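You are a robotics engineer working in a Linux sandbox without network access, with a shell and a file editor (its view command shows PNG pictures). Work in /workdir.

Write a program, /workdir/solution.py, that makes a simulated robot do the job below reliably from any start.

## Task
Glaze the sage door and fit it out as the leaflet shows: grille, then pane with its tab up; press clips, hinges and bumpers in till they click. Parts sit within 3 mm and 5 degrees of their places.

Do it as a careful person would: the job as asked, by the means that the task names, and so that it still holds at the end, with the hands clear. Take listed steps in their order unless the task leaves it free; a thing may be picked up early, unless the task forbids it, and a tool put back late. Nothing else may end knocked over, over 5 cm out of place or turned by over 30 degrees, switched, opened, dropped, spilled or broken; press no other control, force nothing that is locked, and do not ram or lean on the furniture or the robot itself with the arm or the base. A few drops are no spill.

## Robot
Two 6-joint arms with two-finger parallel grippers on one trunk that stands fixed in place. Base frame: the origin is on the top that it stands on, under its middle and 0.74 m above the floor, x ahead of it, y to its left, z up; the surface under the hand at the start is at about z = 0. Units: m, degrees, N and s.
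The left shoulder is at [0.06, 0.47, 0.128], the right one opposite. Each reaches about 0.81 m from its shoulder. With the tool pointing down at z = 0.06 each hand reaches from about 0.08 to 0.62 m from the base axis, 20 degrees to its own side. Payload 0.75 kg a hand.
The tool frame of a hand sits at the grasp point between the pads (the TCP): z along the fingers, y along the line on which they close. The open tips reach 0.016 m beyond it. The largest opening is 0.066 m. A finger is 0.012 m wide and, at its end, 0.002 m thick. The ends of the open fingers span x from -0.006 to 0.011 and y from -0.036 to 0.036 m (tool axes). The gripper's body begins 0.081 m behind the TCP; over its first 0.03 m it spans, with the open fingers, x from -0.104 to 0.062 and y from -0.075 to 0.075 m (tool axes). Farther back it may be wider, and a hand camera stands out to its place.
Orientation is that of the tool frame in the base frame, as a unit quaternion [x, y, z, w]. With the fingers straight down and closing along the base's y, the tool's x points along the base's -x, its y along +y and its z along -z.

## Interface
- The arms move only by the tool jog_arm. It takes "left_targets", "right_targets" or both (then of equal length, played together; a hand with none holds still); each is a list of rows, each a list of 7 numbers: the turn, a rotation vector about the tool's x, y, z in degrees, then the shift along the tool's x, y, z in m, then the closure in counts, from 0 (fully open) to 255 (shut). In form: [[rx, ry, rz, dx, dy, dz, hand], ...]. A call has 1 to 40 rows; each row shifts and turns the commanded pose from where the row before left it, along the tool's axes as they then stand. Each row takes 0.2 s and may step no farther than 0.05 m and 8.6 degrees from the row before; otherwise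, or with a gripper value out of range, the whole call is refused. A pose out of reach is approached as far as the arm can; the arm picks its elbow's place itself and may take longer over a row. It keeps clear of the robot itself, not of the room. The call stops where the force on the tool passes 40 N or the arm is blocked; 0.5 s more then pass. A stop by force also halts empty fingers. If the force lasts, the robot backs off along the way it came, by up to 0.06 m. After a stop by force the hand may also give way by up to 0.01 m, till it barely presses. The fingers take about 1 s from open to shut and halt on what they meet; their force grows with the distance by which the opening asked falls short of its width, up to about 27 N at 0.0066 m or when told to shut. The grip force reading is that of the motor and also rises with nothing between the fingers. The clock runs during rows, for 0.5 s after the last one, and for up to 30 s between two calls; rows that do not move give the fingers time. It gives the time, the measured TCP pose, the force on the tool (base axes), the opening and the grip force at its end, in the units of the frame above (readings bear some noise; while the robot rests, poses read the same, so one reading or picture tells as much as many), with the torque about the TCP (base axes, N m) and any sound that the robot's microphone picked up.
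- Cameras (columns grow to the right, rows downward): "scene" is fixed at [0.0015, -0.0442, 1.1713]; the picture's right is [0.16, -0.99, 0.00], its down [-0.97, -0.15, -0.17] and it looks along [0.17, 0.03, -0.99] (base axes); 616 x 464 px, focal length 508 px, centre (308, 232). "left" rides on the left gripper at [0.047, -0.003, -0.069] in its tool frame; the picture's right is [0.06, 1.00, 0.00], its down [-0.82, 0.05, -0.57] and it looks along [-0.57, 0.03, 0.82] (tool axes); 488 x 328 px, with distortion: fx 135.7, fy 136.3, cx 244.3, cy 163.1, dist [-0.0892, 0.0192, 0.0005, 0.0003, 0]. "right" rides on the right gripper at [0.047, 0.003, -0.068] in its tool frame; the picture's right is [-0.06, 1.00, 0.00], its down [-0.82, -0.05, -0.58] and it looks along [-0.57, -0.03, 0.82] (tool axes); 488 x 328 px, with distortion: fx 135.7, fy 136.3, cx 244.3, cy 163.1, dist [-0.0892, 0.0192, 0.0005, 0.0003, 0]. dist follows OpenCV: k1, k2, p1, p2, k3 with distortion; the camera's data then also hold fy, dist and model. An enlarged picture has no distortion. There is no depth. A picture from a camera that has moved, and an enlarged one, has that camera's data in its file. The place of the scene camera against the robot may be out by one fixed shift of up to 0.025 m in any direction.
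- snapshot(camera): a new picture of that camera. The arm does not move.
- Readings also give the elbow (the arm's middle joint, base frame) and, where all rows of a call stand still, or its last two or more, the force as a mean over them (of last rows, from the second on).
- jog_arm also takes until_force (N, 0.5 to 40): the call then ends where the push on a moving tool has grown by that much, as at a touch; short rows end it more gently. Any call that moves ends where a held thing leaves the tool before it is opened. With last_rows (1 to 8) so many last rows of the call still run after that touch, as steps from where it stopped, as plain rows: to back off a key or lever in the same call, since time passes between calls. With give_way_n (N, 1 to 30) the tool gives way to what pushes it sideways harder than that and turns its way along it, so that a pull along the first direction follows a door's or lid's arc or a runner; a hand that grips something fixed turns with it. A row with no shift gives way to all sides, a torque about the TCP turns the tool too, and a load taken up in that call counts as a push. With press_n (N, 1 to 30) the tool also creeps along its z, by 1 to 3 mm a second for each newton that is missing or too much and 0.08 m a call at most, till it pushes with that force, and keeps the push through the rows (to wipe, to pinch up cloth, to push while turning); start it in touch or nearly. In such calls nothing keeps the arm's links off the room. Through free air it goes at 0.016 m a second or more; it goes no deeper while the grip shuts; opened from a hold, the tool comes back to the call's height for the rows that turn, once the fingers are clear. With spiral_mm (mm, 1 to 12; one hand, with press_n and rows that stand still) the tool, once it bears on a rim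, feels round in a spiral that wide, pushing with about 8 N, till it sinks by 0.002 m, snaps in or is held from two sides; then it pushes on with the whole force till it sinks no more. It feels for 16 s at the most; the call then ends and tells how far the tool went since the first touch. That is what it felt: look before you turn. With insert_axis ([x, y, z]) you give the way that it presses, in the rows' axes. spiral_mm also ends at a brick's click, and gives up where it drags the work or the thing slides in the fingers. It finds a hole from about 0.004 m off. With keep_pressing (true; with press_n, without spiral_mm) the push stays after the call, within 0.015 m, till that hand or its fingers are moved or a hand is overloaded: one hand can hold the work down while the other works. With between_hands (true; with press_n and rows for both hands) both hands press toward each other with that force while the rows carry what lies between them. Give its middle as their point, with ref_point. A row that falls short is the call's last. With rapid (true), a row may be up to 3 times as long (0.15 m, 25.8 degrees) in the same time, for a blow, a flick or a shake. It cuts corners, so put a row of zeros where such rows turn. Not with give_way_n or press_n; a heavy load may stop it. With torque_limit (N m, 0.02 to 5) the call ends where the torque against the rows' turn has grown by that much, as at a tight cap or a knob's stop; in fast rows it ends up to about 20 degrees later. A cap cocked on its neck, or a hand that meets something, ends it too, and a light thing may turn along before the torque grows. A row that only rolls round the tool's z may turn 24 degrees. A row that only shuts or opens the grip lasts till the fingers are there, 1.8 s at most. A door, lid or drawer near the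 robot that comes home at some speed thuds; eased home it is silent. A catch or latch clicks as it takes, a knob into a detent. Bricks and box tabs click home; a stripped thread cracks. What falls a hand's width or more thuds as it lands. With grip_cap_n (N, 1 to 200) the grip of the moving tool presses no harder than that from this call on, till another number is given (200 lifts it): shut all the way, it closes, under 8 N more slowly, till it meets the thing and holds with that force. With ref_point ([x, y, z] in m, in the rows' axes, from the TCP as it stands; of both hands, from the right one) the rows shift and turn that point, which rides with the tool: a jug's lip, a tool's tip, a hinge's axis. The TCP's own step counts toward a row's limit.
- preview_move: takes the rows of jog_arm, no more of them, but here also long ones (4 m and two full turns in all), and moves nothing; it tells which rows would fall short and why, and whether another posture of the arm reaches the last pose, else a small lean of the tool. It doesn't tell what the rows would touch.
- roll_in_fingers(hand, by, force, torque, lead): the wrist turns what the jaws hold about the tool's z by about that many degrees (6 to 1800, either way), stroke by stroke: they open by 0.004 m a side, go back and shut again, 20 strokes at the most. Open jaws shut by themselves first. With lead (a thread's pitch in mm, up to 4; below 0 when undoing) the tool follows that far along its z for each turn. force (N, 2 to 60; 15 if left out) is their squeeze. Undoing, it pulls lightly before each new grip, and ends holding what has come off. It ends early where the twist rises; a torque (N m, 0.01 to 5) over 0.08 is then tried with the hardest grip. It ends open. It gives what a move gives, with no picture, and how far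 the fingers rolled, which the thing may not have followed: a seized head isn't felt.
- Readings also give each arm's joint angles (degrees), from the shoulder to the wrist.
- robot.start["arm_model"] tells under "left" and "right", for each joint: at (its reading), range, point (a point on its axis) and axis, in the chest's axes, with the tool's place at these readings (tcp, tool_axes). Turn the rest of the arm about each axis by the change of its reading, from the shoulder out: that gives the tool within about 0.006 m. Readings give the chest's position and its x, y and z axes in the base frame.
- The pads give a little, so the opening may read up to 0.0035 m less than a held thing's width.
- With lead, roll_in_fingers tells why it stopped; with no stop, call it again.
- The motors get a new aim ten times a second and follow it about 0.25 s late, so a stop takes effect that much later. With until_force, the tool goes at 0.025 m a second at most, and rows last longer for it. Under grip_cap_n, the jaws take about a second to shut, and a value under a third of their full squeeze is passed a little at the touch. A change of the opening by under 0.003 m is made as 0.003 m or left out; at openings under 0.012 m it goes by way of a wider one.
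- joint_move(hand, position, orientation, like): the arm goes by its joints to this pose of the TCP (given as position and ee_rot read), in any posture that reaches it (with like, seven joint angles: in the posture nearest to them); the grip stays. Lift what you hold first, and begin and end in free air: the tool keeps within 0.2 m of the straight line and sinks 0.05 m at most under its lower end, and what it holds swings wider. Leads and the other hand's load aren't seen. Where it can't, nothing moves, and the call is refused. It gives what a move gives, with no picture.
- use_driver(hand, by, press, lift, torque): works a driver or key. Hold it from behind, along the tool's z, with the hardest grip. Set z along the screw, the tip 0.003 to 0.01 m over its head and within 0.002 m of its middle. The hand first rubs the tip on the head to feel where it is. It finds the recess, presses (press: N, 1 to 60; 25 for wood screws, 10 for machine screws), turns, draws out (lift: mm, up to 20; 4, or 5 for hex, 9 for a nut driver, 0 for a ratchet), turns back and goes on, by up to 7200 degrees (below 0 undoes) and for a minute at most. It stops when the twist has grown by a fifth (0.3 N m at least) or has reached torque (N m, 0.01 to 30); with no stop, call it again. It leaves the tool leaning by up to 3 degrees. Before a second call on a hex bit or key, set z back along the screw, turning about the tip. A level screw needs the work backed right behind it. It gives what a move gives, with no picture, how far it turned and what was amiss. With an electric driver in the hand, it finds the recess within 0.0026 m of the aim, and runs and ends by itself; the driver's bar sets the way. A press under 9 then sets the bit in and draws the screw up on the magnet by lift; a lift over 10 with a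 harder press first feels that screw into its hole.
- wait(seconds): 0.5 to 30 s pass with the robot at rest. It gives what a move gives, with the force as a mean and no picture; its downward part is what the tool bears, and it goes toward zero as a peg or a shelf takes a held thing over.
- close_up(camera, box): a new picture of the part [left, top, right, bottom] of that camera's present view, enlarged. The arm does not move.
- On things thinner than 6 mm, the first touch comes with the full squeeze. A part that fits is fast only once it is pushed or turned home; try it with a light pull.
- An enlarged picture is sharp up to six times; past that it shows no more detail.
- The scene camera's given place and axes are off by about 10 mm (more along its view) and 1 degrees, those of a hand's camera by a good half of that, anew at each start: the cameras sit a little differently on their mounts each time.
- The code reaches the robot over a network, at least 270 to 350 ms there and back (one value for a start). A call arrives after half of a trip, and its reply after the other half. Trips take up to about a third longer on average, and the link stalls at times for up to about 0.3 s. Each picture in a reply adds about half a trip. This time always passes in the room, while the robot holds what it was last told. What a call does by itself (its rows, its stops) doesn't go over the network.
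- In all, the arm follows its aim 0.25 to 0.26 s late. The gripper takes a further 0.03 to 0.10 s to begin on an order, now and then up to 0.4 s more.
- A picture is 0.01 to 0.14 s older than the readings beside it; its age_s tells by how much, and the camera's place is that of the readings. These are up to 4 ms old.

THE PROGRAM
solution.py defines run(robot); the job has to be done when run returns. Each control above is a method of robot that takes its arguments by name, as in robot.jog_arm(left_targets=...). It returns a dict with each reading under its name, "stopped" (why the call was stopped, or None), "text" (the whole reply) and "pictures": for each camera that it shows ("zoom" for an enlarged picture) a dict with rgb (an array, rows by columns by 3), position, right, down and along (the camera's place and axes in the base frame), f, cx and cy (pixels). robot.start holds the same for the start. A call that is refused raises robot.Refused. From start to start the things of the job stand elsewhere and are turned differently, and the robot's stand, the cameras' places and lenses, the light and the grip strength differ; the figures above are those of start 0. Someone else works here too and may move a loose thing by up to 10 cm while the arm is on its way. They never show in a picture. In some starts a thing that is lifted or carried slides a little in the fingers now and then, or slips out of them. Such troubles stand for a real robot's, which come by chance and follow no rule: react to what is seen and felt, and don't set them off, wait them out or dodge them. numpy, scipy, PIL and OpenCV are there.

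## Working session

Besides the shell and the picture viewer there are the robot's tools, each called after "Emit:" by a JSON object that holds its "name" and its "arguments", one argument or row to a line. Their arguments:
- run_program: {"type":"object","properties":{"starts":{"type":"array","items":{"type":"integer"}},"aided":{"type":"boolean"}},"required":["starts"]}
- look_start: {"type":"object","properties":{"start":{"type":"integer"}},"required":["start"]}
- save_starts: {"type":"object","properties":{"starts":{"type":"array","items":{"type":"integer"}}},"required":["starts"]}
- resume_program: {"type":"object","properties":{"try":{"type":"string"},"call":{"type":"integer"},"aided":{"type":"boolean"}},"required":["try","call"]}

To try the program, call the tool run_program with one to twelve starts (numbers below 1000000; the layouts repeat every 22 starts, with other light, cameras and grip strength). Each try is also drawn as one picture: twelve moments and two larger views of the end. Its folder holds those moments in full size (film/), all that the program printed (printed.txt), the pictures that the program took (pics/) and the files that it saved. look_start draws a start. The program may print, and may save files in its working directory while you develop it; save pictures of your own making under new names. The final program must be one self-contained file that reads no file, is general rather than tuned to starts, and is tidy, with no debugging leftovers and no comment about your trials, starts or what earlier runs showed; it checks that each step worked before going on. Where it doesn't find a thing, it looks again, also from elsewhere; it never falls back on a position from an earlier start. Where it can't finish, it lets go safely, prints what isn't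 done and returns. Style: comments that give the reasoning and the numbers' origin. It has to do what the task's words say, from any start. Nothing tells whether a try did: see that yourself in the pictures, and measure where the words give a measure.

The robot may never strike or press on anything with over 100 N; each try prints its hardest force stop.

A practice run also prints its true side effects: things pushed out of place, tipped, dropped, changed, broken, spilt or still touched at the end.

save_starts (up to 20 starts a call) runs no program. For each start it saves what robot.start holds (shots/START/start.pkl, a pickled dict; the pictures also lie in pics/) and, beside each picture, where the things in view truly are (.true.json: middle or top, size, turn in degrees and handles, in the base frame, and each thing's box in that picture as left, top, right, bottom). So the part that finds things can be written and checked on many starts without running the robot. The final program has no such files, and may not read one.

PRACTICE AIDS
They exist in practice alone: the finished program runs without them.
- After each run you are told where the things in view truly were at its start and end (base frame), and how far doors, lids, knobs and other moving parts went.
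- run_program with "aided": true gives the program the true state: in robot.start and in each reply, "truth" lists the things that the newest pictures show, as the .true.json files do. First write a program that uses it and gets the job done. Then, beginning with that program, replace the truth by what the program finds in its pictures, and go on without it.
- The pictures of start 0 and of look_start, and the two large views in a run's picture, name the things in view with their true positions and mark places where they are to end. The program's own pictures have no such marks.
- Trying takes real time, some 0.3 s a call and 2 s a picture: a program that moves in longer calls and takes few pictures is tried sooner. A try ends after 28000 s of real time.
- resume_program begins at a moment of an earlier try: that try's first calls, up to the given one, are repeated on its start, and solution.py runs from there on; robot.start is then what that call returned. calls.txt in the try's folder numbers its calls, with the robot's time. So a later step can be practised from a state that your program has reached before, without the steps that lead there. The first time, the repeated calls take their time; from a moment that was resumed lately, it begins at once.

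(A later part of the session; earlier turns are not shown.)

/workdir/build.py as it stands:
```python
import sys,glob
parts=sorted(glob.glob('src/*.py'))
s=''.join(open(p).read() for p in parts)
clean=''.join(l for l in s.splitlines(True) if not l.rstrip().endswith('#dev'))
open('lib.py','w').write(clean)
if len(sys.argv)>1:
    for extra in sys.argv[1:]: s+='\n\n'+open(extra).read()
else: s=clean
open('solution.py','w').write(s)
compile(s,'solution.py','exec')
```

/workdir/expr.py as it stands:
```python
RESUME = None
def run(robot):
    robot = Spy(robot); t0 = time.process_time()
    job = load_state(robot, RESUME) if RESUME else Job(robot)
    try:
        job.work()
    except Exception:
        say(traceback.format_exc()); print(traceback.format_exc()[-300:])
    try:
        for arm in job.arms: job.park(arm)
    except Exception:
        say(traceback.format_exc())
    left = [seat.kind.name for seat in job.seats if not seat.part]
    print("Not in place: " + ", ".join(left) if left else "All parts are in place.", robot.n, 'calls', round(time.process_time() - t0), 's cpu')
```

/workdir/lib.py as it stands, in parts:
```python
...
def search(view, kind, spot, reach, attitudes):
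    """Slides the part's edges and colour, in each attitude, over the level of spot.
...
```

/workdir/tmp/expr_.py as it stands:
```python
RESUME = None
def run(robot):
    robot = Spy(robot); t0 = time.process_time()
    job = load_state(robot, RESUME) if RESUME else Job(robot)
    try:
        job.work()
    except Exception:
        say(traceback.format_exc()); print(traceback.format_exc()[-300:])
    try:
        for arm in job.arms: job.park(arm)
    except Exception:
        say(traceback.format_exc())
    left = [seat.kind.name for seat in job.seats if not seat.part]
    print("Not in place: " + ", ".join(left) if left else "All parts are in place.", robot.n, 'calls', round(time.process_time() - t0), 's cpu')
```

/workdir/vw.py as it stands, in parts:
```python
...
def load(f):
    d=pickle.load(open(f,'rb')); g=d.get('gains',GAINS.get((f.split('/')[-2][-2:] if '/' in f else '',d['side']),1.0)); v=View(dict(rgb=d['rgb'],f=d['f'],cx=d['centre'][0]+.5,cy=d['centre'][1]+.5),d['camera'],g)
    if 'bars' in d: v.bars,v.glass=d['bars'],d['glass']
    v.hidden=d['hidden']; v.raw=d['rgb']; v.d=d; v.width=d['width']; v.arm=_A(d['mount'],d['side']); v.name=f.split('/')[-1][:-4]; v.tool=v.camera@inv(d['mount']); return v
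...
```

```bash
cd /workdir; head -8 runs/035_start78/mycalls.txt | cut -c1-330; cat > tmp/drops.py <<'E'
import glob,re,pickle,sys
import numpy as np
names=dict(clip='glazing clip',bumper='stem bumper',hinge='press-in hinge',grille='glazing grille',pane='acrylic pane')
for d in sorted(glob.glob(sys.argv[1])):
    kind=None; L=open(d+'/log.txt').read().splitlines(); V=sorted(glob.glob(d+'/v*.pkl'),key=lambda f:int(re.search(r'/v(\d+)',f).group(1)))
    for i,l in enumerate(L):
        if l.startswith('LEG'): kind=l.split()[1]
        if l.startswith('DROPPED') and kind in sys.argv[2:]:
            n=int(l.split()[1]); p=np.array(eval(l[l.index('['):l.index(']')+1]))
            nxt=next((int(x.split()[3]) for x in L[i:] if x.startswith('LEG')),None)
            for f in V:
                if int(re.search(r'/v(\d+)',f).group(1))>n:
                    t=[x for x in pickle.load(open(f,'rb'))['truth'] if x['name']==names[kind] and np.hypot(*(np.array(x['centre'])-p)[:2])<.12]
                    if t:
                        t=min(t,key=lambda x:np.hypot(*(np.array(x['centre'])-p)[:2]))
                        print(d[-3:],n,kind,'from',(p*1e3).round().astype(int),'->',t['centre'],'yaw',t['yaw'],'tilt',t.get('tilt'),t.get('foot_top_z'),'found after',nxt and nxt-n,f.split('/')[-1]); break
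E
python3 tmp/drops.py 'runs/035*' hinge clip bumper; python3 tmp/drops.py 'runs/035*' grille pane | awk '{print $3, $(NF-7), $(NF-6), $(NF-1)}' | tr '\n' ';'
```

```text
1 joint_move {'hand': 'left', 'position': [0.27180600693284185, 0.0407737035910618, 0.2278], 'orientation': [0.003, 1.0, 0.018, -0.009], 'like': [63.741982938257784, 27.995590016845725, 0.0, 49.99200435737978, 0.05274989532174262, 104.33427799622623, 63.3611045595836]} t=1.7 p=[0.2784, -0.3766, 0.3502] F=[-0.5, 0.7, -1.4] w=0.06
2 jog_arm {'left_targets': 22} t=7.4 p=[0.3955, 0.0812, 0.2416] F=[-3.6, 4.2, -6.1] w=0.066 g=0.0 stop=stopped in row 22 (left hand): the arm was blocked; the commanded pose is now the measured one {"left joints allow a turn about the tool's z of": [0.0, 0.0], 'stops so far': 1, 'stopped in row 22 (left hand)': 'the arm was bloc
3 jog_arm {'left_targets': 19} t=8.5 p=[0.3956, 0.081, 0.2415] F=[0.2, -1.2, -0.5] w=0.066 g=0.1 stop=None {'left hand out of reach, approached as far as the arm can': 'row 1 (row 1: joint 3, 5 at its end (1 is at the shoulder); short by 0.017 m and 0.0 degrees)', "left joints allow a turn about the tool's z of": [0.0, 0.0], 'st
4 jog_arm {'left_targets': 19} t=9.6 p=[0.3955, 0.0811, 0.2419] F=[0.2, -1.3, -2.3] w=0.066 g=0.0 stop=None {'left hand out of reach, approached as far as the arm can': 'row 1 (row 1: joint 3, 5 at its end (1 is at the shoulder); short by 0.016 m and 0.0 degrees)', "left joints allow a turn about the tool's z of": [0.0, 0.0], 's
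5 jog_arm {'left_targets': 19} t=14.2 p=[0.3414, 0.4713, 0.238] F=[2.9, -0.4, 2.7] w=0.066 g=0.1 stop=None {"left joints allow a turn about the tool's z of": [170.0, -170.0], 'stops so far': 1}
6 jog_arm {'left_targets': 1} t=15.6 p=[0.3414, 0.4714, 0.238] F=[0.1, 0.2, -0.7] w=0.034 g=0.0 stop=None {'left_mean force': [0.35, -0.16, -0.18], 'right_mean force': [-0.36, -0.18, -0.39], "left joints allow a turn about the tool's z of": [170.0, -170.0], 'stops so far': 1}
7 close_up {'camera': 'left', 'box': [199, 110, 289, 170]} 
8 jog_arm {'left_targets': 1} t=17.6 p=[0.3414, 0.4715, 0.2382] F=[-0.1, -0.3, -0.4] w=0.0119 g=0.0 stop=None {'left_mean force': [0.03, 0.1, -0.41], 'right_mean force': [0.09, -0.16, -0.04], "left joints allow a turn about the tool's z of": [170.0, -170.0], 'stops so far': 1}
110 390 hinge from [ 335 -284  120] -> [0.358, -0.318, 0.023] yaw -95.0 tilt 21 [-0.009, 0.054] found after 8 v394_scan.pkl
111 262 clip from [215  42 145] -> [0.157, 0.003, 0.009] yaw -7.0 tilt 180 [0.0, 0.018] found after 8 v266_scan.pkl
111 486 hinge from [296  -1 101] -> [0.307, 0.022, 0.063] yaw -47.0 tilt 21 [0.031, 0.094] found after 8 v490_scan.pkl
111 508 hinge from [354  64 144] -> [0.308, 0.027, 0.063] yaw -47.0 tilt 21 [0.031, 0.094] found after 8 v512_scan.pkl
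111 529 hinge from [314  31 147] -> [0.309, 0.028, 0.063] yaw -46.0 tilt 21 [0.031, 0.094] found after 8 v533_scan.pkl
111 550 hinge from [380  92 146] -> [0.361, 0.068, 0.063] yaw -55.0 tilt 21 [0.031, 0.094] found after 8 v554_scan.pkl
112 296 clip from [ 277 -270  100] -> [0.26, -0.278, 0.018] yaw 98.0 tilt 0 [0.009, 0.027] found after 8 v300_scan.pkl
112 437 hinge from [318  34 150] -> [0.286, 0.103, 0.067] yaw 85.0 tilt 179 [0.049, 0.086] found after None v442_scan.pkl
113 441 hinge from [ 352 -166  134] -> [0.244, -0.213, 0.023] yaw 170.0 tilt 21 [-0.009, 0.054] found after 10 v445_scan.pkl
113 464 hinge from [ 258 -177  120] -> [0.245, -0.143, 0.016] yaw -172.0 tilt 11 [-0.01, 0.041] found after 8 v468_scan.pkl
113 488 hinge from [408  53 107] -> [0.392, -0.016, 0.063] yaw -153.0 tilt 20 [0.032, 0.094] found after 8 v492_scan.pkl
113 531 hinge from [284  -7 113] -> [0.27, -0.01, 0.063] yaw -18.0 tilt 22 [0.031, 0.096] found after 8 v535_scan.pkl
113 668 bumper from [312  43 125] -> [0.302, 0.018, 0.071] yaw 160.0 tilt 93 [0.063, 0.079] found after 61 v773_bumper_ih.pkl
114 303 clip from [372 157  93] -> [0.377, 0.164, 0.059] yaw 95.0 tilt 0 [0.05, 0.068] found after 11 v308_scan.pkl
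114 482 hinge from [321  76 114] -> [0.33, 0.069, 0.063] yaw -171.0 tilt 21 [0.031, 0.094] found after 9 v487_scan.pkl
114 504 hinge from [409 244 111] -> [0.459, 0.232, 0.017] yaw -36.0 tilt 35 [-0.027, 0.06] found after 10 v508_scan.pkl
114 528 hinge from [259  33 120] -> [0.28, 0.023, 0.064] yaw -49.0 tilt 22 [0.031, 0.096] found after None v533_scan.pkl
115 266 clip from [142 -51 134] -> [0.125, -0.09, 0.009] yaw -65.0 tilt 180 [0.0, 0.018] found after 8 v270_scan.pkl
115 600 hinge from [ 465 -164  156] -> [0.425, -0.151, 0.02] yaw -92.0 tilt 30 [-0.017, 0.058] found after 7 v603_scan.pkl
115 620 hinge from [300   6 117] -> [0.369, -0.047, 0.067] yaw -65.0 tilt 62 [0.02, 0.114] found after None v624_scan.pkl
116 321 clip from [ 362 -451  105] -> [0.36, -0.457, 0.008] yaw 86.0 tilt 41 [-0.01, 0.026] found after 8 v325_scan.pkl
116 434 hinge from [299  45 151] -> [0.331, 0.087, 0.063] yaw 117.0 tilt 21 [0.031, 0.095] found after 9 v439_scan.pkl
116 456 hinge from [383  92 117] -> [0.361, 0.067, 0.063] yaw 156.0 tilt 21 [0.031, 0.094] found after 8 v460_scan.pkl
116 477 hinge from [407  88 118] -> [0.399, 0.057, 0.063] yaw -168.0 tilt 19 [0.031, 0.096] found after 8 v481_scan.pkl
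116 498 hinge from [420  80 111] -> [0.406, 0.054, 0.063] yaw -161.0 tilt 20 [0.03, 0.097] found after 8 v502_scan.pkl
117 265 clip from [405 -88 124] -> [0.463, -0.133, 0.009] yaw 9.0 tilt 0 [0.0, 0.018] found after 16 v269_scan.pkl
117 554 hinge from [250 -25 113] -> [0.172, -0.099, 0.019] yaw 61.0 tilt 138 [-0.016, 0.054] found after None v558_scan.pkl
118 421 hinge from [487 -66 119] -> [0.531, -0.168, 0.014] yaw -160.0 tilt 21 [-0.018, 0.045] found after 8 v425_scan.pkl
118 454 hinge from [ 522 -148  126] -> [0.524, -0.184, 0.014] yaw -161.0 tilt 21 [-0.018, 0.045] found after 8 v458_scan.pkl
118 475 hinge from [454  -3 112] -> [0.497, -0.032, 0.024] yaw -99.0 tilt 40 [-0.024, 0.072] found after None v479_scan.pkl
119 262 clip from [ 252 -112  102] -> [0.153, -0.156, 0.009] yaw -123.0 tilt 0 [0.0, 0.018] found after None v266_scan.pkl
t78 433 hinge from [ 456 -218  124] -> [0.467, -0.317, 0.02] yaw -146.0 tilt 31 [-0.016, 0.057] found after 10 v437_scan.pkl
t78 456 hinge from [320  61 106] -> [0.334, 0.057, 0.063] yaw -6.0 tilt 21 [0.031, 0.094] found after 9 v461_scan.pkl
t78 478 hinge from [396  83 114] -> [0.408, 0.094, 0.043] yaw -90.0 tilt 51 [-0.001, 0.088] found after None v482_scan.pkl
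t79 414 clip from [276  31  88] -> [0.268, 0.023, 0.057] yaw 95.0 tilt 41 [0.04, 0.073] found after 9 v419_scan.pkl
t79 468 hinge from [300 -54 116] -> [0.345, -0.104, 0.064] yaw -39.0 tilt 21 [0.03, 0.097] found after 8 v472_scan.pkl
t79 490 hinge from [291 -38 115] -> [0.335, -0.082, 0.064] yaw -45.0 tilt 22 [0.031, 0.096] found after None v494_scan.pkl
grille tilt 0 8;grille tilt 0 8;pane tilt 0 8;pane tilt 0 8;grille tilt 11 8;grille tilt 11 8;pane tilt 10 8;pane tilt 0 8;grille tilt 0 8;grille tilt 0 8;pane tilt 2 8;pane tilt 0 8;grille tilt 0 8;grille tilt 0 8;pane tilt 0 8;pane tilt 0 8;grille tilt 0 8;grille tilt 0 8;pane tilt 0 8;pane tilt 8 8;grille tilt 0 8;grille tilt 0 8;pane tilt 10 8;pane tilt 0 8;grille tilt 10 8;grille tilt 0 8;pane tilt 0 8;pane tilt 5 8;grille tilt 0 8;grille tilt 0 8;pane tilt 8 8;pane tilt 8 8;grille tilt 0 8;grille tilt 0 9;pane tilt 6 16;pane tilt 16 8;grille tilt 0 8;grille tilt 0 8;pane tilt 0 8;pane tilt 0 8;grille tilt 10 8;grille tilt 0 8;pane tilt 0 8;pane tilt 0 8;grille tilt 0 8;grille tilt 0 8;pane tilt 0 8;pane tilt 0 8;
```

```bash
cd /workdir && wc -l src/* && ls runs | tail -15 && cat build.py mk.sh
```

```text
   119 src/a_geometry.py
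   150 src/b_fit.py
   106 src/c_door.py
    98 src/ca_shapes.py
   165 src/cb_find.py
    55 src/d_room.py
   366 src/e_arm.py
    76 src/f_calibration.py
   145 src/g_cell.py
   122 src/h_parts.py
   161 src/i_stock.py
   135 src/j_plan.py
   253 src/k_hands.py
   140 src/l_job.py
  2091 total
033_start87
033_start88
033_start92
035_start110
035_start111
035_start112
035_start113
035_start114
035_start115
035_start116
035_start117
035_start118
035_start119
035_start78
035_start79
import sys,glob
parts=sorted(glob.glob('src/*.py'))
s=''.join(open(p).read() for p in parts)
clean=''.join(l for l in s.splitlines(True) if not l.rstrip().endswith('#dev'))
open('lib.py','w').write(clean)
if len(sys.argv)>1:
    for extra in sys.argv[1:]: s+='\n\n'+open(extra).read()
else: s=clean
open('solution.py','w').write(s)
compile(s,'solution.py','exec')
#!/bin/sh
# mk.sh [state.pkl]: development build, optionally resuming from a saved state
cd /workdir
if [ -n "$1" ]; then sed "s#^RESUME = None#RESUME = '/workdir/$1'#" expr.py > tmp/expr_.py; else cp expr.py tmp/expr_.py; fi
python3 build.py dev.py tmp/expr_.py
```

```bash
cd /workdir && cat src/a_geometry.py src/b_fit.py src/c_door.py
```

```text
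import contextlib
import functools
import itertools

import cv2
import numpy as np

X, Y, Z = np.eye(3)
DOWN = np.diag([-1.0, 1.0, -1.0])      # tool axes with the fingers straight down


class Trouble(Exception):
    """A step did not work; the text says what was seen or felt."""


class OutOfReach(Trouble):
    """A move was not begun, as the arm has no safe way to make it."""


class DeadEnd(Exception):
    """Trying again would not help."""


# ---------------------------------------------------------------- geometry
# Poses are 4 x 4 matrices. Lengths are in m; angles are in radians unless named degrees.

def rot(vector):
    return cv2.Rodrigues(np.asarray(vector, float))[0]


def rotvec(R):
    half = np.array([R[2, 1] - R[1, 2], R[0, 2] - R[2, 0], R[1, 0] - R[0, 1]]) / 2
    if np.trace(R) > 2.999:             # OpenCV rounds tiny turns to nothing
        return half
    return cv2.Rodrigues(np.ascontiguousarray(R))[0].ravel()


def pose(R=np.eye(3), p=(0, 0, 0)):
    T = np.eye(4)
    T[:3, :3], T[:3, 3] = R, p
    return T


def shift(*p):
    return pose(p=np.ravel(p))


def up(height):
    return shift(0, 0, height)


def turn(axis, degrees):
    return pose(rot(np.asarray(axis) * np.radians(degrees)))


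def inv(T):
    return pose(T[:3, :3].T, -T[:3, :3].T @ T[:3, 3])


def apply(T, points):
    return np.asarray(points) @ T[:3, :3].T + T[:3, 3]


def stepped(T, x):
    """T shifted by x[:3] and turned by x[3:], both in its own axes."""
    return T @ pose(rot(x[3:]), x[:3])


def step_between(A, B):
    """The x for which stepped(A, x) is B."""
    D = inv(A) @ B
    return np.r_[D[:3, 3], rotvec(D[:3, :3])]


def blend(A, B, share):
    return stepped(A, step_between(A, B) * share)


def norm(v):
    return float(np.linalg.norm(v))


def unit(v):
    return np.asarray(v, float) / max(norm(v), 1e-12)


def cross(a, b):
    return np.array([a[1] * b[2] - a[2] * b[1], a[2] * b[0] - a[0] * b[2], a[0] * b[1] - a[1] * b[0]])


def angle_about(axis, a, b):
    """The turn about axis that takes a toward b."""
    return np.arctan2(axis @ cross(a, b), a @ b - (a @ axis) * (b @ axis))


def degrees_between(a, b):
    return float(np.degrees(np.arccos(np.clip(unit(a) @ unit(b), -1, 1))))


def heading(v):
    return float(np.degrees(np.arctan2(v[1], v[0])))


def wrapped(a):
    return (a + np.pi) % (2 * np.pi) - np.pi


def spread(mm, degrees):
    """Standard deviations of a pose (3 shifts, 3 turns), from mm and degrees."""
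    return np.r_[np.broadcast_to(mm, 3) / 1000.0, np.radians(np.broadcast_to(degrees, 3))]


def ramp(value, low, high):
    return np.clip((value - low) / (high - low), 0, 1)


def quaternion_matrix(q):
    q = unit(q) * (1 if q[3] >= 0 else -1)
    return rot(unit(q[:3]) * 2 * np.arctan2(norm(q[:3]), q[3]))


# ---------------------------------------------------------------- pictures and edge fitting

class View:
    """An enlarged, hence undistorted, picture with the pose of its camera."""

    def __init__(self, picture, camera, gains=1.0):
        self.raw = picture["rgb"]
        self.rgb = cv2.GaussianBlur((self.raw * gains).astype(np.float32), (0, 0), 0.6)
        self.f = picture["f"]
        self.centre = np.array([picture["cx"], picture["cy"]]) - 0.5
        self.camera = camera
        self.hidden = np.zeros(self.rgb.shape[:2], np.uint8)    # 1 where the fingers or a load block the view
        self.bars = self.glass = self.hidden > 0                # where the grille or bare glass is the background

    def pixels(self, points, T=np.eye(4)):
        """Where points of a thing at pose T show in the picture."""
        q = apply(inv(self.camera) @ T, points)
        return q[..., :2] / np.maximum(q[..., 2:], 1e-3) * self.f + self.centre

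    def on_level(self, pixel, z):
        """The point at height z that a pixel shows."""
        ray = self.camera[:3, :3] @ np.r_[(np.asarray(pixel) - self.centre) / self.f, 1]
        return self.camera[:3, 3] + ray * (z - self.camera[2, 3]) / min(ray[2], -1e-3)

    def sample(self, image, uv):
        uv = np.clip(uv, -9e3, 9e3).astype(np.float32)
        return cv2.remap(image, uv[..., 0], uv[..., 1], cv2.INTER_LINEAR, borderMode=cv2.BORDER_REPLICATE)

    def shows(self, uv, margin=2):
        rows, columns = self.hidden.shape
        inside = (uv > margin).all(-1) & (uv < [columns - 1 - margin, rows - 1 - margin]).all(-1)
        at = np.where(inside[..., None], uv, 0).round().astype(int)
        return inside & (self.hidden[at[..., 1], at[..., 0]] == 0)

    def outline(self, points, T=np.eye(4), grow=0):
        """A mask of the convex outline of those points that lie before the camera."""
        mask = np.zeros_like(self.hidden)
        points = points[apply(inv(self.camera) @ T, points)[:, 2] > 0.012]
        if len(points) < 3:
            return mask
        hull = cv2.convexHull(np.clip(self.pixels(points, T), -9e3, 9e3).round().astype(np.int32))
        cv2.fillConvexPoly(mask, hull, 1)
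        if grow:
            cv2.polylines(mask, [hull], True, 1, 2 * grow)
        return mask

    def top_view(self, image, centre, half, cell):
        """The level plane through centre, laid flat with rows along x; and where that is seen."""
        x, y = (np.arange(-h, h + cell / 2, cell) for h in half)
        grid = np.stack(np.meshgrid(x, y, [0.0], indexing="ij"), -1)[:, :, 0] + centre
        uv = self.pixels(grid)
        return self.sample(image, uv), self.shows(uv), grid


def line(a, b, gap=0.003):
    """Points along an edge, each with the edge's direction: rows of 6 numbers."""
    a, b = np.array(a, float), np.array(b, float)
    count = max(2, round(norm(b - a) / gap))
    share = (np.arange(count)[:, None] + 0.5) / count
    return np.hstack([a + share * (b - a), np.tile(unit(b - a), (count, 1))])


def ring(centre, radius, count):
    a = (np.arange(count) + 0.5) * 2 * np.pi / count
    return np.c_[centre + radius * np.c_[np.cos(a), np.sin(a), 0 * a], -np.sin(a), np.cos(a), 0 * a]


def sides(hx, hy, z, centre=(0, 0), gap=0.004):
    """The four edges of a level rectangle, anticlockwise from the one that faces +x."""
    corners = [(centre[0] + a * hx, centre[1] + b * hy, z) for a, b in ((1, -1), (1, 1), (-1, 1), (-1, -1))]
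    return [line(corners[k], corners[(k + 1) % 4], gap) for k in range(4)]


class Fit:
    """A fitted pose, its information matrix, and the share and count of edge points that agree."""

    def __init__(self, T, information=np.zeros((6, 6)), share=0.0, count=0):
        self.T, self.information, self.share, self.count = T, information, share, count


def edges_near(view, image, edges, T, reach, least):
    """Looks across each edge of a model for brightness steps within reach pixels.

    A colour image gives steps of any kind; a one-channel image only rises toward the inside of
    an anticlockwise outline. Returns the points, their pixels and normals, and each step's
    offset and strength."""
    uv = view.pixels(edges[:, :3], T)
    along = view.pixels(edges[:, :3] + 1e-4 * edges[:, 3:], T) - uv
    normal = along[:, ::-1] * [1, -1] / (np.linalg.norm(along, axis=1, keepdims=True) + 1e-12)
    seen = view.shows(uv)
    points, uv, normal = edges[seen, :3], uv[seen], normal[seen]
    if len(points) < 4:
        return None
    offsets = np.arange(-reach - 1, reach + 1.01, 0.5)
    path = uv[:, None] + offsets[:, None] * normal[:, None]
    profile = view.sample(image, path)
    slope = profile[:, 2:] - profile[:, :-2]
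    if image.ndim == 3:
        slope = np.linalg.norm(slope, axis=2)
    a, b, c = slope[:, :-2], slope[:, 1:-1], slope[:, 2:]
    peak = (b > a) & (b >= c) & (b > least) & view.shows(path[:, 2:-2], 1)
    where = offsets[2:-2] + peak * 0.25 * (a - c) / np.minimum(a - 2 * b + c, -1e-6)
    return points, uv, normal, where, np.where(peak, np.minimum(b, 8 * least), 0)


def fit_edges(views, model, T, prior, reaches, feature=None, least=4.0, expected=None):
    """Moves pose T till the edges of model(eye) lie on steps in the views.

    prior holds the standard deviations about the expected pose. The search narrows through
    reaches (pixels); stray steps get little weight (Cauchy), and as neighbouring points share
    their errors, four count as one."""
    expected = T if expected is None else expected
    stiffness = np.diag(1 / prior ** 2)
    images = [feature(view) if feature else view.rgb for view in views]
    for reach in reaches:
        found = [(view, edges_near(view, image, model(apply(inv(T), view.camera[:3, 3])), T, reach, least))
                 for view, image in zip(views, images)]
        found = [(view, *steps) for view, steps in found if steps]
        if not found:
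            return Fit(T)
        for _ in range(3):
            information, pull, agree = np.zeros((6, 6)), np.zeros(6), []
            for view, points, uv, normal, where, strength in found:
                relative = inv(view.camera) @ T
                q = apply(relative, points)
                off = where - ((view.pixels(points, T) - uv) * normal).sum(1)[:, None]
                merit = strength * np.exp(-0.5 * (off / (0.6 * reach)) ** 2)
                hit = merit.max(1) > 0
                off = off[np.arange(len(off)), merit.argmax(1)] * hit
                per_metre = np.c_[normal, -(normal * q[:, :2]).sum(1) / q[:, 2]] * view.f / q[:, 2:]
                per_metre = per_metre @ relative[:3, :3]
                J = np.c_[per_metre, np.cross(points, per_metre)]
                weight = hit / (1 + (off / max(0.3, reach / 4)) ** 2) / max(0.3, reach / 3) ** 2 / 4
                information += J.T @ (J * weight[:, None])
                pull += J.T @ (weight * off)
                agree.append(hit & (abs(off) < max(0.8, reach / 2)))
            T = stepped(T, np.linalg.solve(information + stiffness, pull - stiffness @ step_between(expected, T)))
    agree = np.concatenate(agree)
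    return Fit(T, information, float(agree.mean()), int(agree.sum()))


def best_near(fit_from, T):
    """The fit that starts from pose T, unless it is poor and one from 2 mm aside is clearly better."""
    first = fit_from(T)
    if first.share > 0.8:
        return first
    others = [fit_from(T @ turn(Z, a) @ shift(0.002, 0, 0) @ turn(Z, -a)) for a in range(0, 360, 45)]
    return max(first, *others, key=lambda fit: fit.share + 0.1 * (fit is first))


# ---------------------------------------------------------------- the door
# Measured in close-ups. Origin: the middle of its upper face; x runs toward the hinge side.

DOOR_TOP = 0.050                        # its upper face over the table
DOOR_HALF = (0.120, 0.165)
DOOR_THICK = 0.020
REBATE_HALF = (0.0728, 0.1178)
REBATE_DEEP = 0.012
WINDOW_HALF = (0.0648, 0.1098)
JIG_HALF = (0.150, 0.197)
JIG_TOP = 0.012
CLIP_HOLES = [(0.0795, 0.0), (0.0, 0.1245), (0.0, -0.1245), (-0.0795, 0.0)]
CUP_HOLES = [(0.0975, 0.100), (0.0975, -0.100)]
BUMPER_HOLES = [(-0.103, 0.148), (-0.103, -0.148)]
DOOR_FACE = np.vstack(
    sides(*DOOR_HALF, 0) + sides(*REBATE_HALF, 0)
    + sides(0.011, 0.025, 0, (-0.100, -0.055))                                   # the blue label
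    + [ring((*c, 0), 0.0029, 12) for c in CLIP_HOLES] + [ring((*c, 0), 0.0025, 12) for c in BUMPER_HOLES]
    + [ring((*c, 0), 0.0177, 24) for c in CUP_HOLES]
    + [ring((0.088, c[1] + side, 0), 0.0042, 12) for c in CUP_HOLES for side in (-0.024, 0.024)])
DOOR_PLAIN = np.vstack(sides(0.115, 0.160, 0) + sides(0.080, 0.135, 0))[:, :3]
DOOR_COLOUR = np.array([153, 161, 118])  # its average; light and camera tint a picture by up to 12 percent


def door_face(eye):
    return DOOR_FACE


def door_outline(eye):
    """The border of all that is green, which takes in whichever walls face the eye."""
    edges = []
    for k, out in enumerate((X, Y, -X, -Y)):
        far = eye @ out
        edges.append(sides(*DOOR_HALF, -DOOR_THICK if far > DOOR_HALF[k % 2] else 0)[k])
        if far < WINDOW_HALF[k % 2]:
            inner = sides(*WINDOW_HALF, -DOOR_THICK)[k]
        elif (far - REBATE_HALF[k % 2]) * REBATE_DEEP > eye[2] * (REBATE_HALF[0] - WINDOW_HALF[0]):
            inner = sides(*REBATE_HALF, 0)[k]
        else:
            inner = sides(*WINDOW_HALF, -REBATE_DEEP)[k]
        edges.append(inner * [1, 1, 1, -1, -1, -1])
    return np.vstack(edges)


def white_balance(view, door):
    """The gains for red, green and blue that give the door its usual hue."""
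    uv = view.pixels(DOOR_PLAIN, door)
    gains = DOOR_COLOUR / np.median(view.sample(view.raw, uv[None])[0, view.shows(uv)], axis=0)
    return gains / gains[1]


def sage(view):
    """0 to 100: yellower than the table, and among the greenest of all that is. Wood is 18
    percent redder than the door in any light."""
    r, g, b = cv2.split(np.log(cv2.GaussianBlur(view.rgb, (0, 0), 1) + 10))
    yellow = ramp(g - b, 0.06, 0.16) * (view.hidden == 0)
    greenest = np.percentile((g - r)[yellow >= 0.9 * yellow.max()], 85)
    return (100 * np.minimum(yellow, ramp(g - r - greenest, -0.11, -0.03))).astype(np.float32)


def search_frame(view, image, inside, guess, reach, turns, cell=0.004):
    """Slides and turns a flat pattern over a view of the level of pose guess.

    inside(x, y) is +1 where the image should be 100, -1 where it should be 0, else 0.
    Returns the best pose and its score, which is 1 for a full match."""
    size = 0.252
    flat, seen, grid = view.top_view(image, guess[:3, 3], np.add(reach, [size, size]), cell)
    flat = ((flat / 50 - 1) * seen).astype(np.float32)
    steps = round(size / cell)
    x, y = np.meshgrid(*[np.arange(-steps, steps + 1) * cell] * 2, indexing="ij")
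    best = (guess, -1.0)
    for degrees in turns:
        R = turn(Z, degrees + heading(guess[:3, 0]))[:3, :3]
        pattern = inside(R[0, 0] * x + R[1, 0] * y, R[0, 1] * x + R[1, 1] * y).astype(np.float32)
        pattern = np.where(pattern > 0, 0.5 / (pattern > 0).sum(), 0.5 * pattern / (pattern < 0).sum())
        score = cv2.matchTemplate(flat, pattern.astype(np.float32), cv2.TM_CCORR)
        i, j = np.unravel_index(score.argmax(), score.shape)
        if score[i, j] > best[1]:
            best = (pose(R, grid[i + steps, j + steps]), float(score[i, j]))
    return best


def door_pattern(x, y):
    def within(half, more=0.0):
        return (abs(x) < half[0] + more) & (abs(y) < half[1] + more)
    frame = within(DOOR_HALF) & ~within(WINDOW_HALF)
    return 2.0 * frame - (within(DOOR_HALF, 0.025) & ~within(WINDOW_HALF, -0.025))


def leaflet_pattern(x, y):
    """The foot of the leaflet's face, which is 0.42 m wide, with the table before and beside it."""
    return 2.0 * ((abs(x - 0.015) < 0.015) & (abs(y) < 0.21)) - ((abs(x - 0.007) < 0.023) & (abs(y) < 0.25))


def fit_door(view, guess, rough):
    """The door's pose in a view; rough if the guess may be centimetres and degrees off."""
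    fit = fit_edges([view], door_face, guess, spread(1.5, 0.4), (4, 3, 2, 1.5, 1))
    if rough and fit.share < 0.93:
        prior = spread(25, 4)
        for start in (guess, search_frame(view, sage(view), door_pattern, guess, (0.05, 0.05), range(-9, 10, 3))[0]):
            start = fit_edges([view], door_outline, start, prior, (20, 14, 10, 7, 5), sage, 10, guess).T
            other = fit_edges([view], door_face, start, prior, (4, 3, 2, 1.5, 1), expected=guess)
            fit = max(fit, other, key=lambda f: f.share)
    return fit
```

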